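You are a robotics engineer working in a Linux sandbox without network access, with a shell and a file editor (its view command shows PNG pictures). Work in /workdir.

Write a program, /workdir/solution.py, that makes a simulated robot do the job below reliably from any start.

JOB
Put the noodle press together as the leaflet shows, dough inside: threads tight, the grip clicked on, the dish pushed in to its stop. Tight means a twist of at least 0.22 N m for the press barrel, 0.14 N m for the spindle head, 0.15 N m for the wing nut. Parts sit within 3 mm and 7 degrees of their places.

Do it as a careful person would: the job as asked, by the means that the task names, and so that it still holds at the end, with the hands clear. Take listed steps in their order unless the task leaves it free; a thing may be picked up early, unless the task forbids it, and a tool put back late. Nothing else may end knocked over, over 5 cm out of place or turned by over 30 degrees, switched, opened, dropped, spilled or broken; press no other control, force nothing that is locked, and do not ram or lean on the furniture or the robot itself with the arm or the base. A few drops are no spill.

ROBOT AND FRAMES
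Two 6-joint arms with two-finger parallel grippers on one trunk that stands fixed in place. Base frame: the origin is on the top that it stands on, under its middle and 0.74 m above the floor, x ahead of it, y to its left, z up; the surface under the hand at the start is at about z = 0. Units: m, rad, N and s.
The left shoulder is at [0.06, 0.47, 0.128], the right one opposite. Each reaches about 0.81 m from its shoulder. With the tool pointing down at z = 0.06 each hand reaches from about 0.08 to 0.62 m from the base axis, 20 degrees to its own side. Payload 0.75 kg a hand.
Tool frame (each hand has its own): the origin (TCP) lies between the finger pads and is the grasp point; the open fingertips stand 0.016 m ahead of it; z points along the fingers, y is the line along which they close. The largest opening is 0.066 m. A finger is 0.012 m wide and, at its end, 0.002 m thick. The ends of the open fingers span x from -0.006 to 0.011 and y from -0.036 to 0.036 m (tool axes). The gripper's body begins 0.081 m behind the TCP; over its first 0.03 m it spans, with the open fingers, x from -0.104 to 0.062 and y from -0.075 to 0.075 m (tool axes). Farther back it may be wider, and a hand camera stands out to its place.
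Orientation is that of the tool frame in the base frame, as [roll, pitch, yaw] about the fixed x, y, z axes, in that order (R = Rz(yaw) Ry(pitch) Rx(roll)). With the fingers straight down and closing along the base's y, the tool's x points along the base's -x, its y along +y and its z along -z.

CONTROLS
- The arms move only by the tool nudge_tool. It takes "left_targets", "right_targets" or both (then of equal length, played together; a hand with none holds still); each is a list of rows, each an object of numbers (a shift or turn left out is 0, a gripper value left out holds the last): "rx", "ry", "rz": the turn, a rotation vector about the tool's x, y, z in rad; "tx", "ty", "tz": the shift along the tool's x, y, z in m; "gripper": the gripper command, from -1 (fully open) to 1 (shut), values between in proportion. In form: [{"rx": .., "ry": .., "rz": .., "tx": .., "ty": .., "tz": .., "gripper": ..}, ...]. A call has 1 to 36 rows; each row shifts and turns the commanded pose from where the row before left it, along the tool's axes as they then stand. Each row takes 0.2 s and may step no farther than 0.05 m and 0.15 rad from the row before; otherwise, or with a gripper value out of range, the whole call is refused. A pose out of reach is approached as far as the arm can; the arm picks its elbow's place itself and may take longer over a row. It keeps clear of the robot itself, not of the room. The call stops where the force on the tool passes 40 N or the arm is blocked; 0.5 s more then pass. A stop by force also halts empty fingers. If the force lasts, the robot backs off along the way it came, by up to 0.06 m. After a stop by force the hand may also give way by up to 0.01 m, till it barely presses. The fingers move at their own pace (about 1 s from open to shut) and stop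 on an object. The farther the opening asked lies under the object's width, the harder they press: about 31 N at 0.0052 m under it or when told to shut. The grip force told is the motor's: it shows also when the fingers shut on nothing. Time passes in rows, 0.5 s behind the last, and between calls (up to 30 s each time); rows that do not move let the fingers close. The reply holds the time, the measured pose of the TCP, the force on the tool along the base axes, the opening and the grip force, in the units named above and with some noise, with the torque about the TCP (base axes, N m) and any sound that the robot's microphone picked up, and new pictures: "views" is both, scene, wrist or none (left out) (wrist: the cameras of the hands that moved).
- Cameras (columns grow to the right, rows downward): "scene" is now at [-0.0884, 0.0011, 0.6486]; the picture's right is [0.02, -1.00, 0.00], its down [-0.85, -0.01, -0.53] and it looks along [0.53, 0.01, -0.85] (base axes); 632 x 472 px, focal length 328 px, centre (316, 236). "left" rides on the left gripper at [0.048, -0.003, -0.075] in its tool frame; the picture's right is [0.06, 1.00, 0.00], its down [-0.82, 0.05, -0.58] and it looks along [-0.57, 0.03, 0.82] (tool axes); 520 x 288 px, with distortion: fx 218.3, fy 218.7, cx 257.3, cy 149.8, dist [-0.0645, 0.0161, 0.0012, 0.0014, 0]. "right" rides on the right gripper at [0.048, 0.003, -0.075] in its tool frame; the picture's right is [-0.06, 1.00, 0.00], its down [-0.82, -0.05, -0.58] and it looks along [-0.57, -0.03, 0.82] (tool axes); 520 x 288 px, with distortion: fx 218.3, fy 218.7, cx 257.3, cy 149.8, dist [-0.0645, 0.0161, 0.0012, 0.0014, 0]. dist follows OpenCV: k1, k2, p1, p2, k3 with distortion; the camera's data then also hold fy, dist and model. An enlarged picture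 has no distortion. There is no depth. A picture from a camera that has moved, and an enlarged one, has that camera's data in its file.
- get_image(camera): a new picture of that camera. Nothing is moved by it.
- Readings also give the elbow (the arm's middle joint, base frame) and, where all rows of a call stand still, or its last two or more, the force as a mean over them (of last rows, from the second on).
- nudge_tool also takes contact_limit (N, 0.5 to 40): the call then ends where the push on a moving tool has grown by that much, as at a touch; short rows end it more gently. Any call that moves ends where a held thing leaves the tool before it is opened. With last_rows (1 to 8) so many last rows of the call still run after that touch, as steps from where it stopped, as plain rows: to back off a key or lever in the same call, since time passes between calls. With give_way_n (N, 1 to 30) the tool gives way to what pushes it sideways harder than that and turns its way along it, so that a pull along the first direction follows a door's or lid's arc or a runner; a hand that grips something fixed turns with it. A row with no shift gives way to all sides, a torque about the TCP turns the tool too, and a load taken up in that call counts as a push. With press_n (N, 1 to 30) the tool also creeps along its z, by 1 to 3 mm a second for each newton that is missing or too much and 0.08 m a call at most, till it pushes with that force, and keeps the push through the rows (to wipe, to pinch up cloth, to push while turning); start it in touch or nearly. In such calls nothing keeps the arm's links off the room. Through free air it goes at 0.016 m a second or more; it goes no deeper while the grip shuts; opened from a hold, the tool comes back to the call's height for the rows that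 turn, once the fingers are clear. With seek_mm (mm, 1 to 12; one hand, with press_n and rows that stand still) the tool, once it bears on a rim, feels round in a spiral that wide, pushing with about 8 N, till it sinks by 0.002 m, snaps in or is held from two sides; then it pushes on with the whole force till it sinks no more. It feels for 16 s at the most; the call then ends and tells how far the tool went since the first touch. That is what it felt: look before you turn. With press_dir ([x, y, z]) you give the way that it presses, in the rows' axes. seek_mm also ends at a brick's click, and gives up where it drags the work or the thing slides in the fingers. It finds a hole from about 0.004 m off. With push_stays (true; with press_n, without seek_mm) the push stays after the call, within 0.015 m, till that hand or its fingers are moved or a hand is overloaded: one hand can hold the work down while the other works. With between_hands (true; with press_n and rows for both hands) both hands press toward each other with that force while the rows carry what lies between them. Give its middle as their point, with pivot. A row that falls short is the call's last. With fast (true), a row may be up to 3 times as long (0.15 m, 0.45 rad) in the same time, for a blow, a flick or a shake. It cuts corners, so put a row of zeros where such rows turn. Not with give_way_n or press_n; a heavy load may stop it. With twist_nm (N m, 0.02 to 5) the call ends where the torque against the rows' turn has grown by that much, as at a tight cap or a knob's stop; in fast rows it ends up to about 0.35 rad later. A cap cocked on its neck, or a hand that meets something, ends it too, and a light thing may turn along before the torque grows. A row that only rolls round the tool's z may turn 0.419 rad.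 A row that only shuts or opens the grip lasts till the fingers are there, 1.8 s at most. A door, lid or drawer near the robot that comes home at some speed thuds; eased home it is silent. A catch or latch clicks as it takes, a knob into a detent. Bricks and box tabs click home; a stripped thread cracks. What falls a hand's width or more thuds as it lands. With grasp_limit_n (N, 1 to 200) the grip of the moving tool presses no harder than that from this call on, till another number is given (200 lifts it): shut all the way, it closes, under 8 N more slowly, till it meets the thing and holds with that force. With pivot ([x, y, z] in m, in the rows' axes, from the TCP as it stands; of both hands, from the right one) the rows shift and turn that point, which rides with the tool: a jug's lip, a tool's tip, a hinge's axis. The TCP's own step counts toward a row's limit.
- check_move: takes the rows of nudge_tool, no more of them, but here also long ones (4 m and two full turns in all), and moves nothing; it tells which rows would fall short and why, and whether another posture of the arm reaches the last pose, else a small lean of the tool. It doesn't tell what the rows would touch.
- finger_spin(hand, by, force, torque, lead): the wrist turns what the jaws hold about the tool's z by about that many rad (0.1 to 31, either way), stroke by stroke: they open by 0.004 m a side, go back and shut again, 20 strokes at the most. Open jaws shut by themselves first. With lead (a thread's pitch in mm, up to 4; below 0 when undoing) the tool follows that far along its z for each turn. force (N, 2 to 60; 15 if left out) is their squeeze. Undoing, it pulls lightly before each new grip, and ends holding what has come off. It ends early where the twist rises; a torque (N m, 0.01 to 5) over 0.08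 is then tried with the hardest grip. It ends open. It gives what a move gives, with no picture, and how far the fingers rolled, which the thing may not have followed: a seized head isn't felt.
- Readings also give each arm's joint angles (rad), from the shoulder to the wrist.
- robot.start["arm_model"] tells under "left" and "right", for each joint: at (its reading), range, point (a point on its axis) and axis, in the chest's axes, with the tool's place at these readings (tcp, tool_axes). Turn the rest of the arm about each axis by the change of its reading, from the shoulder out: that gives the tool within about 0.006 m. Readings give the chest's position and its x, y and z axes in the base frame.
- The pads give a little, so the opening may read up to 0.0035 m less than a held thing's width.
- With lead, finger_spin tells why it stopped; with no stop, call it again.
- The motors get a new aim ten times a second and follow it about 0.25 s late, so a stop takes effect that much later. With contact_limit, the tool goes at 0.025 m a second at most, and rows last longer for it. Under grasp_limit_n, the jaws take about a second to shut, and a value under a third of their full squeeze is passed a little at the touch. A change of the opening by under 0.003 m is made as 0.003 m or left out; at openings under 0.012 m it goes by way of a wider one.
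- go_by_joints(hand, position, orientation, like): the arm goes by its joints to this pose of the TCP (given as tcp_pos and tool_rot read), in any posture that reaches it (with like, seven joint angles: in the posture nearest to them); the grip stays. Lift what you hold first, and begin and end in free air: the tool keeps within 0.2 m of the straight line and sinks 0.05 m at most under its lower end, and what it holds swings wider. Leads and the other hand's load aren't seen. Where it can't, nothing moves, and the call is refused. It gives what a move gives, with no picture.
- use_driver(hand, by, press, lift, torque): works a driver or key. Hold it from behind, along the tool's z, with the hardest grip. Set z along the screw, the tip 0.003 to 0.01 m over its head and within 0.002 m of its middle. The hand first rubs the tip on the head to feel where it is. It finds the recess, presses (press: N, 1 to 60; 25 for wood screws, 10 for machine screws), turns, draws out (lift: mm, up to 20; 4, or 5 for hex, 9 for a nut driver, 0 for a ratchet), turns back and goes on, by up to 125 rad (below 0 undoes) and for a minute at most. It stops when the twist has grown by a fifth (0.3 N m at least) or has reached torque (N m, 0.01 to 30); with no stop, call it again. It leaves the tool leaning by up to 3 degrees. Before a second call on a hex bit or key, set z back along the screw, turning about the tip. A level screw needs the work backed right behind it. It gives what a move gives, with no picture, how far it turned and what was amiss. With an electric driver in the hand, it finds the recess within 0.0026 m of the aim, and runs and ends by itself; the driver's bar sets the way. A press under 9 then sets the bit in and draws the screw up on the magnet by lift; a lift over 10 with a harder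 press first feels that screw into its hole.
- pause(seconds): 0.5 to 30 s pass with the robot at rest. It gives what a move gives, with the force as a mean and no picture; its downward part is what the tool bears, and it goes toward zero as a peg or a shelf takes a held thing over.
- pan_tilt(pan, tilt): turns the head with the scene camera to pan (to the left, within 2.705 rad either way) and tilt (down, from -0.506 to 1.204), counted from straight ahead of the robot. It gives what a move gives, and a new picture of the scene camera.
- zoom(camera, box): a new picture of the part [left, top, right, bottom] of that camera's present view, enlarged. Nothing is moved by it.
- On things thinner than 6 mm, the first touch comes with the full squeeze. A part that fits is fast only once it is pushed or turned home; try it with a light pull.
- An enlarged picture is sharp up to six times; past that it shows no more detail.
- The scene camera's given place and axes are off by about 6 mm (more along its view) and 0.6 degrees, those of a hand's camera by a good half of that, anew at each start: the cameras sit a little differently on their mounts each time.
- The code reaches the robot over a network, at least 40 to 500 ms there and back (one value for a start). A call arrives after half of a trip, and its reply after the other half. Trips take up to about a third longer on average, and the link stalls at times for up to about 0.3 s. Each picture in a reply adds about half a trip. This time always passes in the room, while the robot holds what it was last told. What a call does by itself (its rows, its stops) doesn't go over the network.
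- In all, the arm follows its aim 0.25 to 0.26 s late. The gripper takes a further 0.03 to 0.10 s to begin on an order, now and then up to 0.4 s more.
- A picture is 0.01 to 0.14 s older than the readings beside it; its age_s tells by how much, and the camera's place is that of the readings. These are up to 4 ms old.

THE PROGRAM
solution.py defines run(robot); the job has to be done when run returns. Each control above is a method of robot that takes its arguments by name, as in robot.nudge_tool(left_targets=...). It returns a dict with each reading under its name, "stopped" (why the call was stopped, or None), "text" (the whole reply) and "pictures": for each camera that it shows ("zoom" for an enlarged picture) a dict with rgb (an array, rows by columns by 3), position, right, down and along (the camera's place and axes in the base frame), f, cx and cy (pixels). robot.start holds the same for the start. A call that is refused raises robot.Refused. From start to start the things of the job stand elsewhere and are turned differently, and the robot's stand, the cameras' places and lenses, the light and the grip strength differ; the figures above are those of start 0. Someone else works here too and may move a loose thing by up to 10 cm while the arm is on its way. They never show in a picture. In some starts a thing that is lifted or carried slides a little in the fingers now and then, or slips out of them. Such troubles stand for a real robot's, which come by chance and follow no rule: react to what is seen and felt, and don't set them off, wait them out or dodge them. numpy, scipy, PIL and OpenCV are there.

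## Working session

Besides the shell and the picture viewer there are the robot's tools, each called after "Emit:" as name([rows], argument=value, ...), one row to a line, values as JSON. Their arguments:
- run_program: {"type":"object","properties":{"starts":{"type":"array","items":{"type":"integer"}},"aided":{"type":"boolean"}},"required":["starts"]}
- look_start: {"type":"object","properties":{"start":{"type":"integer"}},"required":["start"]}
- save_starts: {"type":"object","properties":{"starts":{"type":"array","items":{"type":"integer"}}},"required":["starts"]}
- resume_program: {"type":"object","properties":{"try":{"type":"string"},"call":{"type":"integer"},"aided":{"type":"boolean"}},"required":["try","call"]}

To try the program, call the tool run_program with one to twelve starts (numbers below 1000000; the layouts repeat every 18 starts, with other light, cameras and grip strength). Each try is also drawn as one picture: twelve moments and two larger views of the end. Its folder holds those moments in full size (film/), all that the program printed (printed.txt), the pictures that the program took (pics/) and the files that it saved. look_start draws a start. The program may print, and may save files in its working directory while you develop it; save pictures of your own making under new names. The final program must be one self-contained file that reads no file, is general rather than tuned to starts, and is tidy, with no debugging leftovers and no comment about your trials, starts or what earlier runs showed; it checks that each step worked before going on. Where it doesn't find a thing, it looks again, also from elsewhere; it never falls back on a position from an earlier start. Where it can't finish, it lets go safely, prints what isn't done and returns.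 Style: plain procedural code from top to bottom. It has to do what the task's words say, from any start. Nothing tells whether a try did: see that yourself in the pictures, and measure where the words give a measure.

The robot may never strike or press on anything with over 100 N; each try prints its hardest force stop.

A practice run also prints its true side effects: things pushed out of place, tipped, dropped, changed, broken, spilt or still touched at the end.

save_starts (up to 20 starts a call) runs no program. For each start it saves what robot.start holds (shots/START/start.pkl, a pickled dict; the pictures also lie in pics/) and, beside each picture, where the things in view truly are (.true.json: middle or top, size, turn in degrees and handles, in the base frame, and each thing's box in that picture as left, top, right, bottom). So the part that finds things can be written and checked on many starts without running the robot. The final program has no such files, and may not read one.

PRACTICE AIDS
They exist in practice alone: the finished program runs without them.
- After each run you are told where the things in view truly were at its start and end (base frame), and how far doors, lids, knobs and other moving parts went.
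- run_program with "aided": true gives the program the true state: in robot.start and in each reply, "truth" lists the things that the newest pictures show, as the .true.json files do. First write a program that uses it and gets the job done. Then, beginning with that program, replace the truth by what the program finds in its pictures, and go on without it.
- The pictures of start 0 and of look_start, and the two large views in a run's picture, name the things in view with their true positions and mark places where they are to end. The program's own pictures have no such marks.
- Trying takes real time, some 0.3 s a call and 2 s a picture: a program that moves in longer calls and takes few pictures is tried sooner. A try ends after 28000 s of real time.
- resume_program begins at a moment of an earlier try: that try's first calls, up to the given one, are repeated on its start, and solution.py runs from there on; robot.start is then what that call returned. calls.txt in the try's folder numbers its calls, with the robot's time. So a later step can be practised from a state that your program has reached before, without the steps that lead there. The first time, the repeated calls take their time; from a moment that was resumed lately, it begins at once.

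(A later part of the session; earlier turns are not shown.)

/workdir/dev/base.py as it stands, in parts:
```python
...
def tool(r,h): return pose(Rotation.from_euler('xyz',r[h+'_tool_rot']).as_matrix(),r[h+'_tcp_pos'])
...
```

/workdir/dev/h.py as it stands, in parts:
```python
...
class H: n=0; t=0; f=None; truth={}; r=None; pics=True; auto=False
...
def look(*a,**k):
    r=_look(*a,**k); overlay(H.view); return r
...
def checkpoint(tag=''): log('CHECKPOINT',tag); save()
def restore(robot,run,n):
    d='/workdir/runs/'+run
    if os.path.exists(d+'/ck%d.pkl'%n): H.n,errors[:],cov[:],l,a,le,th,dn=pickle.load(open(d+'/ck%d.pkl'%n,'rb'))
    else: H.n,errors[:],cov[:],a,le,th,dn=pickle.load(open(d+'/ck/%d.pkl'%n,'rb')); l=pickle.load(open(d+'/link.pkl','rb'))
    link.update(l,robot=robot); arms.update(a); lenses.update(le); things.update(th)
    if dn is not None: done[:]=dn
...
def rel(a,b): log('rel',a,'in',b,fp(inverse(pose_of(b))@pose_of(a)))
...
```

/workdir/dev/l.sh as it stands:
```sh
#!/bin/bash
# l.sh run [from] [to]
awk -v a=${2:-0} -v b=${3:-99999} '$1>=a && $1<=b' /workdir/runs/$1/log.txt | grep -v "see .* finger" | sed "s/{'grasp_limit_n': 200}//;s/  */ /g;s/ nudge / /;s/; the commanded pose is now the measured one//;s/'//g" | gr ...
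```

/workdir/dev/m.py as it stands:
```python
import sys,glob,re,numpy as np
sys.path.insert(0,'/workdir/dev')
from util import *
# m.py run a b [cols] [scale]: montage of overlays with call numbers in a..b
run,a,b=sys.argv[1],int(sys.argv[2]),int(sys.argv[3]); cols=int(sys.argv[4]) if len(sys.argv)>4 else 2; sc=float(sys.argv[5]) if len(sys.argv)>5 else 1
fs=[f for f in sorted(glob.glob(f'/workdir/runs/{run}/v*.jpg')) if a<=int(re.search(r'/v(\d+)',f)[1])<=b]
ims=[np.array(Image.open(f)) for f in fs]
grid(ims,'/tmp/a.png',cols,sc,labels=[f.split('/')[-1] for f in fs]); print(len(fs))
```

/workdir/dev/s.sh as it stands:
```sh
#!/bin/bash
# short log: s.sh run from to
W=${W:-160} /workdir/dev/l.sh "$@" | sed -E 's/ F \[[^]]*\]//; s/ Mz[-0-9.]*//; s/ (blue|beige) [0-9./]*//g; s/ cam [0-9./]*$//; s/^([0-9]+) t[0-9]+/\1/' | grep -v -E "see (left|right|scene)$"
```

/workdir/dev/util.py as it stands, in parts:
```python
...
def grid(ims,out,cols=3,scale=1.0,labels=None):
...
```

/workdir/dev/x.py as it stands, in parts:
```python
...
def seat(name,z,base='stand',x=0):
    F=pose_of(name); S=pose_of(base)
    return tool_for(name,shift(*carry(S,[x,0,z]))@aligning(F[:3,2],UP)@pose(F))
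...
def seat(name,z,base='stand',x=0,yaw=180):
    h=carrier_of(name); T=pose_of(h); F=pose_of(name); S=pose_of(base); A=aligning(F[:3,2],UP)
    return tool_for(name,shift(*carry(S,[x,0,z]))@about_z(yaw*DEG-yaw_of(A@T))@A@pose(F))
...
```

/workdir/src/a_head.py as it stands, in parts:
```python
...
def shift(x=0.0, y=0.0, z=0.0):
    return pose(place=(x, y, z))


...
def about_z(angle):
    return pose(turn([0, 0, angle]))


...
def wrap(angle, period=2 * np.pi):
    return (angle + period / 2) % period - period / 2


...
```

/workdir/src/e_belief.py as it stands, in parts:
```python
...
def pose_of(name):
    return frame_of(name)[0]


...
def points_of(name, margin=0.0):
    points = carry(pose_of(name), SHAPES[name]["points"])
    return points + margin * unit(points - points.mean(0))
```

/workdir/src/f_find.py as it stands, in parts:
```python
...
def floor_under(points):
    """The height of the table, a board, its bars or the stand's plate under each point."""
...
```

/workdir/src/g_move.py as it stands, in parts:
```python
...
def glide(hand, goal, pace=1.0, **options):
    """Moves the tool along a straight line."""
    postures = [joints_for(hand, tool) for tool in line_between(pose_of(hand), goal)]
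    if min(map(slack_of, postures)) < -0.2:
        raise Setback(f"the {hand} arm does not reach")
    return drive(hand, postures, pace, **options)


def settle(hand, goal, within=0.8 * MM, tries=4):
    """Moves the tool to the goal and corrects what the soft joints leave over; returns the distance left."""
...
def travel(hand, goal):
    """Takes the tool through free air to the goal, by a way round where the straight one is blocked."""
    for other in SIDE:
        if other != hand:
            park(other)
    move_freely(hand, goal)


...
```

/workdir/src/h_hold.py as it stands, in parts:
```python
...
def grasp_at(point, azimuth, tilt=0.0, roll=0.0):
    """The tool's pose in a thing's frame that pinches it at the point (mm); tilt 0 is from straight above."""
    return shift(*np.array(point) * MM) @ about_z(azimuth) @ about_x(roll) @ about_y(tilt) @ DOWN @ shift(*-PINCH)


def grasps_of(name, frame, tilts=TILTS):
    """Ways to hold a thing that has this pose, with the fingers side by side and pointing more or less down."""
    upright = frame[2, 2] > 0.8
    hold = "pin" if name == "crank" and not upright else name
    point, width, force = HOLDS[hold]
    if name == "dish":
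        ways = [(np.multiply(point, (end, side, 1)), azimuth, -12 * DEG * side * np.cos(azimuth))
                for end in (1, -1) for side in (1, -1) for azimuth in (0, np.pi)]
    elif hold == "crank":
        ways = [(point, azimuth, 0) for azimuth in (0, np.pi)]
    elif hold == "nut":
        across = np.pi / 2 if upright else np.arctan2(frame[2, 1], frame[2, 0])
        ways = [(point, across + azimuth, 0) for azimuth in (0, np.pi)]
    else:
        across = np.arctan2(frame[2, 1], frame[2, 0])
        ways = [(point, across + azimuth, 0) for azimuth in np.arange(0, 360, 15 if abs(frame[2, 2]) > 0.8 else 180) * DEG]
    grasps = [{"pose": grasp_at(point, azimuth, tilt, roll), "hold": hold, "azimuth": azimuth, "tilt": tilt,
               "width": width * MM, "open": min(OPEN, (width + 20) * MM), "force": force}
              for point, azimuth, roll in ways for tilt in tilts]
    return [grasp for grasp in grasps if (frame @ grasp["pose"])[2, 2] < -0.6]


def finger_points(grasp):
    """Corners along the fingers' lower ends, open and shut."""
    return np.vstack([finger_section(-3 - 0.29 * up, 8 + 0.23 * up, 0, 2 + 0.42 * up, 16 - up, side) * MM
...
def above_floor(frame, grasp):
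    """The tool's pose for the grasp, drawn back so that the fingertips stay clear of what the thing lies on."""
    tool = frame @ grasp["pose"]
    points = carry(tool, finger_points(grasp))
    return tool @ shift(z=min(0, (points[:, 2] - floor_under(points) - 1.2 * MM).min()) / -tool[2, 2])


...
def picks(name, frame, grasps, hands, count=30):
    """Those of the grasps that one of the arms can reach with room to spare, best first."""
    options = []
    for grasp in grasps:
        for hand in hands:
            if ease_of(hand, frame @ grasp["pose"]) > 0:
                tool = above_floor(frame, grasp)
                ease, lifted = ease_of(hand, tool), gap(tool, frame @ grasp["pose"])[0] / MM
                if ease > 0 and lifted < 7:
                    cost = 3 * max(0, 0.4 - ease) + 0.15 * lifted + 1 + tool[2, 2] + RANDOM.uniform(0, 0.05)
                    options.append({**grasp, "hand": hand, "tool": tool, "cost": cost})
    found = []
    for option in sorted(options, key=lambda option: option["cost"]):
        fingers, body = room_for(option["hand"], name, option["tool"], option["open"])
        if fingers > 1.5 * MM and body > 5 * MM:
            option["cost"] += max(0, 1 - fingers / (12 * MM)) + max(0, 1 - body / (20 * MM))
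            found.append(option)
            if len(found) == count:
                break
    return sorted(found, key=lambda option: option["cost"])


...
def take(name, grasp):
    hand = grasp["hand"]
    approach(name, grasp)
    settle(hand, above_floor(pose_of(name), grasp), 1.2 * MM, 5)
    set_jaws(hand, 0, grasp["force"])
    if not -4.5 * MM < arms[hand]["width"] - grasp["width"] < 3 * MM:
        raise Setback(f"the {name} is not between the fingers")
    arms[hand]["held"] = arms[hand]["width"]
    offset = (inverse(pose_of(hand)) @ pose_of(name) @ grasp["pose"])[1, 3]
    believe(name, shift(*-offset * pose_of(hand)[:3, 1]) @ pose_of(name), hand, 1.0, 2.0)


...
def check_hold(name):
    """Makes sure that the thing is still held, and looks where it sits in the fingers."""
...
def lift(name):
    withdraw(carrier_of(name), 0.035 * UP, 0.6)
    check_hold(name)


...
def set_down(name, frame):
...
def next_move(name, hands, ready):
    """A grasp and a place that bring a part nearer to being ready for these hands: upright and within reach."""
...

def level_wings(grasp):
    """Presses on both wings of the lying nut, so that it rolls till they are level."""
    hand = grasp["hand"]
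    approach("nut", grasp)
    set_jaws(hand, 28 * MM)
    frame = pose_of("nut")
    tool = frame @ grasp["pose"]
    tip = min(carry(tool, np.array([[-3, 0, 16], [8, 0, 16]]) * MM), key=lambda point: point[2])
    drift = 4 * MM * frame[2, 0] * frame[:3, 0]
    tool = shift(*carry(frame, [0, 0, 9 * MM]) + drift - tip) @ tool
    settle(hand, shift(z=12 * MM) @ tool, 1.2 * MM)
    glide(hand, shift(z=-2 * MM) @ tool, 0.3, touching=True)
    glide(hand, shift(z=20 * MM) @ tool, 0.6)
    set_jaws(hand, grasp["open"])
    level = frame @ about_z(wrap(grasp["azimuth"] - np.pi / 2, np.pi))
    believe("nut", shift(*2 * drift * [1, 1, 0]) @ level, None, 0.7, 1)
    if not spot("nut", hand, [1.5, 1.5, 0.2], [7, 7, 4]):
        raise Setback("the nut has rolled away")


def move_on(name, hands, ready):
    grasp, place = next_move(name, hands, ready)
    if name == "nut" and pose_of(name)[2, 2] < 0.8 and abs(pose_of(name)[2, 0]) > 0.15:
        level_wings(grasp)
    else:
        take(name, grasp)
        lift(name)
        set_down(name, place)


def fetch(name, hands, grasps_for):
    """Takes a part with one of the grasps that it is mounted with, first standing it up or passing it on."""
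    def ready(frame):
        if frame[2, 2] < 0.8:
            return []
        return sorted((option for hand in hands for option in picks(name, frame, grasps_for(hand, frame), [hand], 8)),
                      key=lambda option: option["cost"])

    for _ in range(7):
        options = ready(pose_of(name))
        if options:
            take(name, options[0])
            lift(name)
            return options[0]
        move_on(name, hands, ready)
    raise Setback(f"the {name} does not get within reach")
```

View /tmp/a.png

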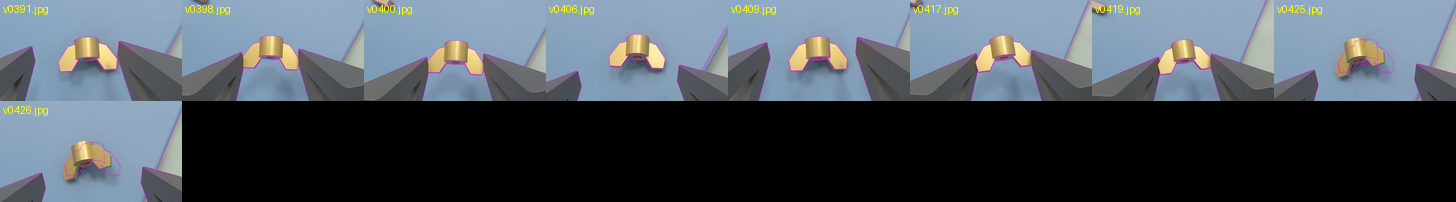

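```bash
cd /workdir; python - <<'E'
import re
s=open('src/h_hold.py').read()
a=s.index('def level_wings'); b=s.index('def fetch')
s=s[:a]+'''def move_on(name, hands, ready):
    grasp, place = next_move(name, hands, ready)
    take(name, grasp)
    lift(name)
    set_down(name, place)


'''+s[b:]
s=s.replace('''        across = np.pi / 2 if upright else np.arctan2(frame[2, 1], frame[2, 0])
        ways = [(point, across + azimuth, 0) for azimuth in (0, np.pi)]''','''        ways = [(point, azimuth, 0) for azimuth in (np.pi / 2, -np.pi / 2)]''')
s=s.replace('''    grasps = [{"pose": grasp_at(point, azimuth, tilt, roll), "hold": hold, "azimuth": azimuth, "tilt": tilt,
               "width": width * MM, "open": min(OPEN, (width + 20) * MM), "force": force}''','''    low = hold == "nut" and not upright and abs(frame[2, 0]) > 0.1
    grasps = [{"pose": grasp_at(point, azimuth, tilt, roll), "hold": hold, "azimuth": azimuth, "tilt": tilt, "low": low,
               "width": width * MM, "open": min(OPEN, (width + (9 if low else 20)) * MM), "force": force}''')
s=s.replace('''drawn back so that''','''raised so that''').replace('''    return tool @ shift(z=min(0, (points[:, 2] - floor_under(points) - 1.2 * MM).min()) / -tool[2, 2])''','''    return shift(z=max(0, (floor_under(points) + 1.2 * MM - points[:, 2]).max())) @ tool''')
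s=s.replace("if ease > 0 and lifted < 7:","if ease > 0 and lifted < (14 if grasp[\"low\"] else 6):")
s=s.replace('''    settle(hand, above_floor(pose_of(name), grasp), 1.2 * MM, 5)
''','''    settle(hand, shift(z=3 * MM * grasp["low"]) @ above_floor(pose_of(name), grasp), 1.2 * MM, 5)
    if grasp["low"]:
        glide(hand, shift(z=-3 * MM) @ above_floor(pose_of(name), grasp), touching=True)
''').replace("for _ in range(7):\n        options = ready","for _ in range(5):\n        options = ready")
open('src/h_hold.py','w').write(s)
E
cat > solution.py <<'E'
exec(open('/workdir/dev/x.py').read())
def run(robot):
    H.auto=True; restore(robot,'028_start0',406); link['reserved']=np.zeros((0,2))
    h='right'; n='nut'
    fetch(n,[h],lambda hand,frame:grasps_of(n,frame,[0])); rel(n,h); checkpoint('held')
    at=lambda z:seat(n,z*MM,'head')
    travel(h,at(97)); check_hold(n)
    for z in (90,86):
        settle(h,at(z)); look(h,points_of(n,0.03)); rel(n,'head')
    checkpoint('above')
    for z in (80,76,72):
        glide(h,at(z),touching=True); rel(n,'head')
    look(h,points_of(n,0.03)); look('scene',points_of(n,0.03)); rel(n,'head'); checkpoint('on')
E
```

```text
(no output)
```

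Emit:
resume_program(try="028_start0", call=406)

```text
start 0: the program crashed; ended at 652 s after 9 calls; force stops 0; side effects: none; picture: runs/029_start0/film.png
truly, at the start (base frame, m): noodle press stand middle [0.419, -0.041, 0.028], turned -96.0 degrees; noodle die middle [0.396, 0.175, 0.013], turned 13.0 degrees; dough roll middle [0.338, 0.42, 0.027], turned 34.0 degrees; crank middle [0.376, -0.182, 0.025], turned -9.0 degrees; noodle dish middle [0.542, -0.417, 0.01], turned 153.0 degrees; press barrel middle [0.342, 0.291, 0.046], turned 86.0 degrees; spindle head middle [0.434, 0.331, 0.037], turned 147.0 degrees; wing nut middle [0.574, -0.302, 0.009], turned -91.0 degrees; crank grip middle [0.23, -0.18, 0.015], turned 140.0 degrees; beige prep board middle [0.402, 0.286, 0.004], turned -94.0 degrees; blue prep board middle [0.339, -0.323, 0.008], turned -86.0 degrees; noodle press leaflet middle [0.639, -0.028, 0.133], turned -90.0 degrees
truly, at the end (base frame, m): noodle press stand middle [0.243, -0.026, 0.028], turned -74.0 degrees; crank middle [0.292, -0.012, 0.173], turned 14.0 degrees; noodle dish middle [0.542, -0.417, 0.01], turned 153.0 degrees; press barrel middle [0.265, -0.02, 0.082], turned 71.0 degrees; spindle head middle [0.265, -0.02, 0.143], turned 104.0 degrees; wing nut middle [0.394, -0.286, 0.019], turned 25.0 degrees; crank grip middle [0.229, -0.179, 0.015], turned 139.0 degrees; blue prep board middle [0.337, -0.323, 0.008], turned -85.0 degrees; napkin middle [0.393, 0.553, 0.019], its own corners [[0.388, 0.567, 0.001], [0.329, 0.482, 0.001], [0.484, 0.516, 0.001], [0.448, 0.68, -0.017]], 23% lying open; noodle press leaflet middle [0.639, -0.028, 0.133], turned -90.0 degrees; beige prep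 board middle [0.402, 0.286, 0.004], turned -94.0 degrees
Traceback (most recent call last):
  File "solution.py", line 5, in run
    fetch(n,[h],lambda hand,frame:grasps_of(n,frame,[0])); rel(n,h); checkpoint('held')
    ~~~~~^^^^^^^^^^^^^^^^^^^^^^^^^^^^^^^^^^^^^^^^^^^^^^^^
  File "/workdir/src/h_hold.py", line 267, in fetch
    move_on(name, hands, ready)
    ~~~~~~~^^^^^^^^^^^^^^^^^^^^
  File "/workdir/src/h_hold.py", line 249, in move_on
    lift(name)
    ~~~~^^^^^^
  File "/workdir/src/h_hold.py", line 157, in lift
    check_hold(name)
    ~~~~~~~~~~^^^^^^
  File "/workdir/src/h_hold.py", line 141, in check_hold
    raise Setback(f"the {name} has left the fingers")
<run_path>.Setback: the nut has left the fingers
```

```bash
cd /workdir; dev/s.sh 029_start0 | grep -v -E "^[0-9]+ R [2-9] .*/0" | tail -38; python dev/m.py 029_start0 318 590 6 0.36
```

```text
407 R 1 [425.3 -320.0 52.5] z[-33.2 21.5]v yaw112 w49.2/0 
409 see right nut 0.76/0.7
411 see right nut 0.76/0.2
414 R 1 [407.9 -303.8 29.8] z[-29.0 20.9]v yaw108 w38.5/30 
415 R 7 [409.2 -303.8 61.7] z[-29.1 20.8]v yaw109 w0.0/24 stopped in row 6 (right hand): the held thing left the tool

2
```

View /tmp/a.png

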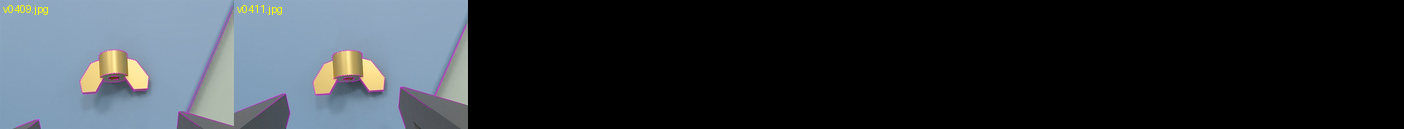

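```bash
cd /workdir; dev/l.sh 029_start0 411 415 | cut -c1-140; dev/l.sh 028_start0 392 397 | cut -c1-140; python -c "
import sys; sys.path.insert(0,'dev')
from util import *
ims=[np.array(Image.open(f'runs/028_start0/v0{n}.jpg')) for n in (398,417)]
grid(ims,'/tmp/a.png',2,1.0)"
```

```text
411 t645 see right blue 0.81/0.7 nut 0.76/0.2 cam 1.0/0.17
412 t647 R 6 [407.1 -304.0 35.3] z[-29.3 20.4]v yaw108 F [10.5 1.2 -2.4] Mz0.03 w49.2/0 
413 t648 R 4 [407.2 -304.2 31.4] z[-29.2 20.6]v yaw108 F [-1.6 -0.7 7.6] Mz-0.05 w48.5/0 
414 t650 R 1 [407.9 -303.8 29.8] z[-29.0 20.9]v yaw108 F [-4.8 0.2 5.8] Mz-0.13 w38.5/30 
415 t652 R 7 [409.2 -303.8 61.7] z[-29.1 20.8]v yaw109 F [-2.0 0.1 -0.2] Mz-0.03 w0.0/24 stopped in row 6 (right hand): the held thing left 


392 t614 R 5 [408.5 -306.5 33.4] z[-32.6 21.6]v yaw112 F [-1.2 -0.7 1.9] Mz-0.06 w48.5/0 
393 t615 R 4 [410.5 -306.9 33.2] z[-32.5 21.4]v yaw112 F [-9.8 -2.3 0.2] Mz0.03 w48.5/0 
394 t616 R 4 [408.9 -307.1 34.5] z[-32.4 21.6]v yaw112 F [5.4 1.8 -2.8] Mz-0.10 w48.5/0 
395 t618 R 4 [409.8 -307.0 30.0] z[-32.4 21.7]v yaw112 F [-9.1 -2.1 5.6] Mz0.01 w47.7/0 
395 t618 goal [409.5 -307.3 29.6] z[-32.5 21.6]v yaw112
396 t619 R 1 [410.6 -307.0 28.8] z[-32.4 21.7]v yaw112 F [-9.3 -0.9 2.1] Mz-0.21 w38.1/31 
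397 t621 R 7 [411.0 -307.1 58.4] z[-32.4 21.7]v yaw112 F [0.5 0.3 -5.6] Mz0.01 w38.1/31 
```

View /tmp/a.png

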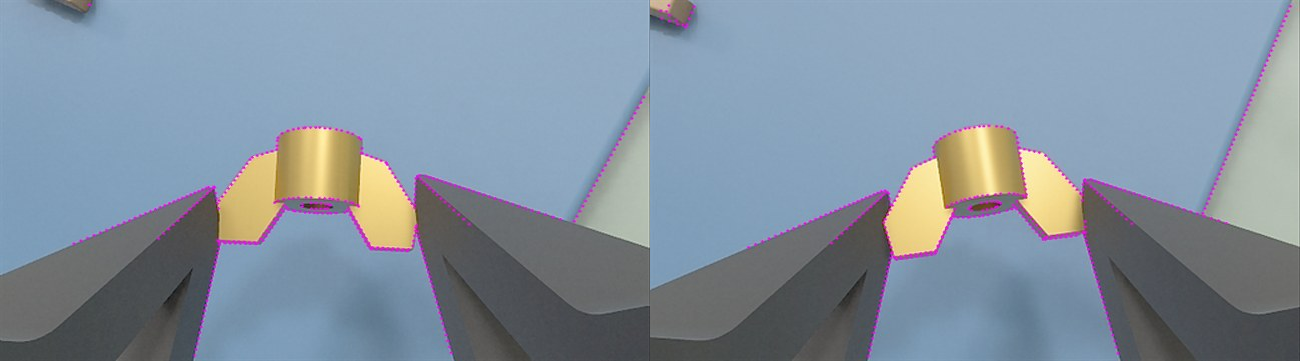

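```bash
cd /workdir; python - <<'E'
s=open('src/h_hold.py').read()
s=s.replace('''    low = hold == "nut" and not upright and abs(frame[2, 0]) > 0.1
''','''    low = hold == "nut" and not upright and abs(frame[2, 0]) > 0.1
''').replace('''              for point, azimuth, roll in ways for tilt in tilts]
''','''              for point, azimuth, roll in ways for tilt in tilts]
    if low:
        evening = about_z(0.3 * wrap(np.arctan2(frame[2, 1], frame[2, 0]) - np.pi / 2, np.pi))
        for grasp in grasps:
            grasp["pose"] = evening @ shift(z=-3 * MM if -80 * DEG < grasp["tilt"] < 0 else 0.5 * MM) @ grasp["pose"]
''')
open('src/h_hold.py','w').write(s)
E
```

```text
(no output)
```

Emit:
resume_program(try="028_start0", call=406)

```text
start 0: the program crashed; ended at 656 s after 8 calls; force stops 0; side effects: press nut is still touched; picture: runs/030_start0/film.png
truly, at the start (base frame, m): noodle press stand middle [0.419, -0.041, 0.028], turned -96.0 degrees; noodle die middle [0.396, 0.175, 0.013], turned 13.0 degrees; dough roll middle [0.338, 0.42, 0.027], turned 34.0 degrees; crank middle [0.376, -0.182, 0.025], turned -9.0 degrees; noodle dish middle [0.542, -0.417, 0.01], turned 153.0 degrees; press barrel middle [0.342, 0.291, 0.046], turned 86.0 degrees; spindle head middle [0.434, 0.331, 0.037], turned 147.0 degrees; wing nut middle [0.574, -0.302, 0.009], turned -91.0 degrees; crank grip middle [0.23, -0.18, 0.015], turned 140.0 degrees; beige prep board middle [0.402, 0.286, 0.004], turned -94.0 degrees; blue prep board middle [0.339, -0.323, 0.008], turned -86.0 degrees; noodle press leaflet middle [0.639, -0.028, 0.133], turned -90.0 degrees
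truly, at the end (base frame, m): noodle press stand middle [0.243, -0.026, 0.028], turned -74.0 degrees; crank middle [0.292, -0.012, 0.173], turned 14.0 degrees; noodle dish middle [0.542, -0.417, 0.01], turned 153.0 degrees; press barrel middle [0.265, -0.02, 0.082], turned 71.0 degrees; spindle head middle [0.265, -0.02, 0.143], turned 104.0 degrees; wing nut middle [0.406, -0.282, 0.016], turned 65.0 degrees; crank grip middle [0.229, -0.179, 0.015], turned 139.0 degrees; blue prep board middle [0.337, -0.322, 0.008], turned -85.0 degrees; napkin middle [0.393, 0.553, 0.019], its own corners [[0.388, 0.567, 0.001], [0.329, 0.482, 0.001], [0.484, 0.516, 0.001], [0.448, 0.68, -0.017]], 23% lying open; noodle press leaflet middle [0.639, -0.028, 0.133], turned -90.0 degrees; beige prep board middle [0.402, 0.286, 0.004], turned -94.0 degrees
Traceback (most recent call last):
  File "solution.py", line 5, in run
    fetch(n,[h],lambda hand,frame:grasps_of(n,frame,[0])); rel(n,h); checkpoint('held')
    ~~~~~^^^^^^^^^^^^^^^^^^^^^^^^^^^^^^^^^^^^^^^^^^^^^^^^
  File "/workdir/src/h_hold.py", line 271, in fetch
    move_on(name, hands, ready)
    ~~~~~~~^^^^^^^^^^^^^^^^^^^^
  File "/workdir/src/h_hold.py", line 252, in move_on
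    take(name, grasp)
    ~~~~^^^^^^^^^^^^^
  File "/workdir/src/h_hold.py", line 130, in take
    raise Setback(f"the {name} is not between the fingers")
<run_path>.Setback: the nut is not between the fingers
```

```bash
cd /workdir; dev/s.sh 030_start0 | grep -v -E "^[0-9]+ R [2-9] .*/0" | tail -38; python dev/m.py 030_start0 318 590 5 0.45
```

```text
407 R 1 [425.3 -320.1 52.2] z[-33.2 21.5]v yaw112 w49.2/0 
408 R 35 [443.3 -341.1 80.7] z[-28.0 30.0]v yaw-73 w49.2/0 
409 see right nut 0.83/3.1
411 see right nut 0.80/0.5 stand 0.82/0.5
414 R 1 [407.4 -306.3 28.7] z[-27.8 30.8]v yaw-71 w10.0/31 

2
```

View /tmp/a.png

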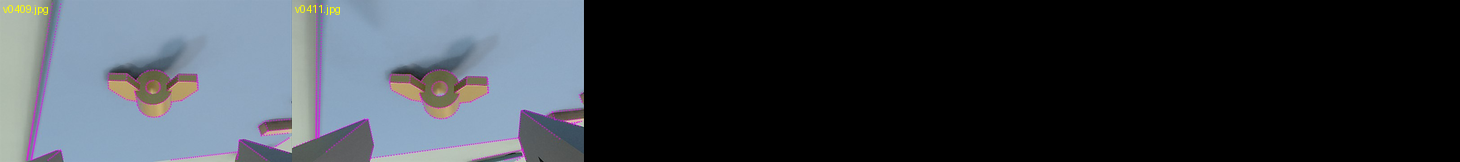

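```bash
cd /workdir; ls; ls src dev; wc -l src/* dev/*.py; cat src/a_head.py src/b_shape.py
```

```text
data
dev
old
pics
runs
shots
solution.py
src
start0
dev:
P.json
__pycache__
armerr.py
armerr2.py
armerr3.py
base.py
bundle.py
colours.py
fingerfit.py
fingerfit2.py
h.py
init0.py
kin0.py
l.sh
lib.py
look7.py
m.py
mont.py
params.py
quick.py
replay.py
s.sh
showfit.py
testfind.py
util.py
world.py
x.py

src:
a_head.py
b_shape.py
c_arm.py
d_fit.py
e_belief.py
f_find.py
g_move.py
h_hold.py
    83 src/a_head.py
   103 src/b_shape.py
    44 src/c_arm.py
   184 src/d_fit.py
   218 src/e_belief.py
   202 src/f_find.py
   204 src/g_move.py
   272 src/h_hold.py
    47 dev/armerr.py
    33 dev/armerr2.py
    18 dev/armerr3.py
    22 dev/base.py
    68 dev/bundle.py
    34 dev/colours.py
    56 dev/fingerfit.py
    58 dev/fingerfit2.py
    53 dev/h.py
    45 dev/init0.py
    34 dev/kin0.py
    14 dev/lib.py
    14 dev/look7.py
     8 dev/m.py
    15 dev/mont.py
    64 dev/params.py
    40 dev/quick.py
     7 dev/replay.py
    10 dev/showfit.py
    29 dev/testfind.py
    25 dev/util.py
    23 dev/world.py
    62 dev/x.py
  2089 total
"""Assembles the noodle press with two arms, guided by 3D models fitted to the pictures."""
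import cv2
import numpy as np
from scipy.spatial import ConvexHull
from scipy.spatial.transform import Rotation

cv2.setNumThreads(1)
MM = 0.001
DEG = np.pi / 180
UP = np.array([0.0, 0.0, 1.0])
RANDOM = np.random.default_rng(0)


# ---------------------------------------------------------------- poses

def turn(vector):
    return cv2.Rodrigues(np.asarray(vector, float))[0]


def turn_of(matrix):
    return Rotation.from_matrix(matrix[:3, :3]).as_rotvec()


def pose(matrix=np.eye(3), place=(0, 0, 0)):
    out = np.zeros((4, 4))
    out[:3, :3], out[:3, 3], out[3, 3] = matrix[:3, :3], place, 1
    return out


def shift(x=0.0, y=0.0, z=0.0):
    return pose(place=(x, y, z))


def about_x(angle):
    return pose(turn([angle, 0, 0]))


def about_y(angle):
    return pose(turn([0, angle, 0]))


def about_z(angle):
    return pose(turn([0, 0, angle]))


def nudged(twist):
    """The pose for a small shift and turn, given as six numbers."""
    return pose(turn(twist[3:]), twist[:3])


def inverse(frame):
    return pose(frame[:3, :3].T, -frame[:3, :3].T @ frame[:3, 3])


def carry(frame, points):
    return np.asarray(points, float) @ frame[:3, :3].T + frame[:3, 3]


def unit(vector):
    return vector / (np.linalg.norm(vector, axis=-1, keepdims=True) + 1e-12)


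def angle_between(a, b):
    return float(np.arccos(np.clip(unit(a) @ unit(b), -1, 1)))


def aligning(a, b):
    """The smallest turn that takes direction a to direction b."""
    return pose(turn(unit(np.cross(a, b)) * angle_between(a, b)))


def yaw_of(frame):
    return float(np.arctan2(frame[1, 0], frame[0, 0]))


def wrap(angle, period=2 * np.pi):
    return (angle + period / 2) % period - period / 2


def gap(a, b):
    """Distance and angle between two poses."""
    return float(np.linalg.norm(a[:3, 3] - b[:3, 3])), float(np.linalg.norm(turn_of(inverse(a) @ b)))


# ---------------------------------------------------------------- shapes, in mm

def circle(radius, z, x=0.0, y=0.0):
    angles = np.linspace(0, 2 * np.pi, 40 if radius > 14 else 20, endpoint=False)
    radius = radius * (1.002 if radius > 14 else 1.008)
    return np.c_[x + radius * np.cos(angles), y + radius * np.sin(angles), np.full(len(angles), z)]


def lathe(*profile, x=0.0):
    return np.vstack([circle(radius, z, x) for radius, z in profile])


def box(x0, x1, y0, y1, z0, z1):
    return np.array([(x, y, z) for x in (x0, x1) for y in (y0, y1) for z in (z0, z1)], float)


def rounded(corners, z):
    """Outline round four corners (x, y, radius), counterclockwise from the +x +y one."""
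    return np.array([(x + r * np.cos(a), y + r * np.sin(a), z) for k, (x, y, r) in enumerate(corners)
                     for a in (k + np.linspace(0, 1, 6)) * np.pi / 2])


def oblong(half_x, half_y, radius, z):
    x, y = half_x - radius, half_y - radius
    return rounded([(x, y, radius), (-x, y, radius), (-x, -y, radius), (x, -y, radius)], z)


def square(half, z):
    return np.array([(half, half, z), (-half, half, z), (-half, -half, z), (half, -half, z)])


def model(solids, marks=()):
    """Edges and convex hulls of (material, points) solids; marks are (outline, facing) on flat faces."""
    edges, hulls = [], []
    for index, (material, points) in enumerate(solids):
        points = points * MM
        hull = ConvexHull(points)
        normals = hull.equations[:, :3]
        for face, neighbours in enumerate(hull.neighbors):
            for corner, other in enumerate(neighbours):
                bend = normals[face] @ normals[other]
                if other > face and bend < 0.9999:
                    a, b = np.delete(hull.simplices[face], corner)
                    edges.append([*points[a], *points[b], *normals[face], *normals[other], bend < 0.6, index])
        middle = (points.min(0) + points.max(0)) / 2
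        hulls.append({"planes": np.unique(hull.equations.round(6), axis=0), "middle": middle, "points": points,
                      "radius": np.linalg.norm(points - middle, axis=1).max(), "material": material})
    for points, facing in marks:
        for a, b in zip(points * MM, np.roll(points, 1, 0) * MM):
            edges.append([*a, *b, 0, 0, facing, 0, 0, facing, True, -1])
    points = np.vstack([hull["points"] for hull in hulls])
    middle = (points.min(0) + points.max(0)) / 2
    return {"edges": np.array(edges), "hulls": hulls, "points": points, "middle": middle,
            "radius": np.linalg.norm(points - middle, axis=1).max()}


def finger_section(x0, x1, y0, y1, z, side):
    return np.array([(x, side * y, z) for x in (x0, x1) for y in (y0, y1)])


def finger(side):
    """A finger with its pad at y = 0; only the outline of its tip is used for fitting."""
    tip, neck = finger_section(-2.2, 7.5, 0.1, 1.3, 16, side), finger_section(-10.7, 14.2, 2.1, 14.2, -15, side)
    root = finger_section(-24, 25, 4, 28, -50, side)
    shape = model([("black", np.vstack([tip, neck])), ("black", np.vstack([neck, root]))])
    shape["edges"] = shape["edges"][shape["edges"][:, [2, 5]].max(1) > 0]
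    return shape


CRANK_PLAN = [(60, 1.2, 8), (-6, 5.8, 5.8), (-6, -5.8, 5.8), (60, -1.2, 8)]
WING = [(6.9, 1.9), (13.2, 4.2), (19.9, 14.1), (18.9, 21), (11, 20.9), (5.3, 11.9)]
SHAPES = {
    "stand": model([("teal", box(-55.8, 100.4, -65.6, 65.6, 0, 8.5)), ("teal", box(-32, 32, -49.9, 49.9, 35.7, 44.7)),
                    ("teal", box(-32, 32, 40.2, 49.9, 8.5, 35.7)), ("teal", box(-32, 32, -49.9, -40.2, 8.5, 35.7)),
                    ("teal", box(-45.4, -39.4, -39.7, 39.7, 8.5, 18.1)), ("grey", lathe((24.5, 44.7), (24.5, 56)))],
                   [(circle(20.1, 56), 1)]),
    "beige": model([("beige", np.vstack([oblong(115, 140, 6, z) for z in (0, 8)]))]),
    "blue": model([("blue", np.vstack([oblong(115, 140, 6, z) for z in (0, 8)])),
                   ("wood", box(-87.5, -52.5, 45.9, 54, 8, 16)), ("wood", box(-87.5, -52.5, 80.9, 88.8, 8, 16))]),
    "leaflet": model([("grey", np.array([(x + back, y, z) for x, z in ((0, 4), (150, 264)) for y in (-210, 210)
                                         for back in (0, 1)]))]),
    "dish": model([("grey", np.vstack([oblong(60.9, 29.5, 7.7, 0), oblong(65.2, 34.2, 12, 5.7),
                                       oblong(68.2, 37.2, 15, 20)]))], [(oblong(65.4, 34.4, 12.2, 20), 1)]),
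    "head": model([("brass", lathe((28.9, 6.1), (28.9, 22.4), (26.2, 24.3))), ("red", lathe((20.5, 0), (20.5, 5.2))),
                   ("brass", lathe((11, 24.3), (11, 29.5))), ("grey", lathe((5.7, 29.5), (5.7, 51.2))),
                   ("grey", lathe((11, 51.2), (11, 54.4))), ("grey", lathe((5, 54.4), (5, 66.5))),
                   ("grey", lathe((2.95, 66.5), (2.95, 80.6), (2, 82)))], [(circle(26.3, 6.1), -1)]),
    "dough": model([("grey", lathe((18.7, 0), (20.3, 2.1), (20.3, 35.9), (18.7, 38)))]),
    "barrel": model([("grey", lathe((28.9, 0), (28.9, 21.4))), ("grey", lathe((25.1, 21.4), (25.1, 74), (24.7, 75)))],
                    [(circle(21.5, 75), 1), (circle(26.4, 0), -1)]),
    "die": model([("brass", lathe((24.1, 3.7), (24.1, 10))), ("brass", lathe((19, 0), (19, 3.7)))]),
    "crank": model([("teal", np.vstack([rounded(CRANK_PLAN, z) for z in (0, 14.6)])),
                    ("grey", lathe((3.8, 14.6), (3.8, 32.5), (2.8, 34), x=57.2))],
                   [(square(4.4, 14.6), 1), (square(4.4, 0), -1)]),
    "grip": model([("wood", lathe((10.5, 0), (10.5, 21))),
                   ("wood", lathe((10.5, 21), (11.9, 26.1), (10.9, 31.1), (6.5, 34)))], [(circle(5.3, 0), -1)]),
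    "nut": model([("brass", lathe((8.4, 0), (8.4, 13)))]
                 + [("brass", np.array([(side * x, y, z) for x, z in WING for y in (-1.6, 1.6)])) for side in (1, -1)],
                 [(circle(3.2, 13), 1), (circle(4.2, 0), -1)]),
}
SQUARE = model([("grey", box(-4, 4, -4, 4, 54.4, 66.6))])
FINGERS = {side: finger(side) for side in (1, -1)}
```

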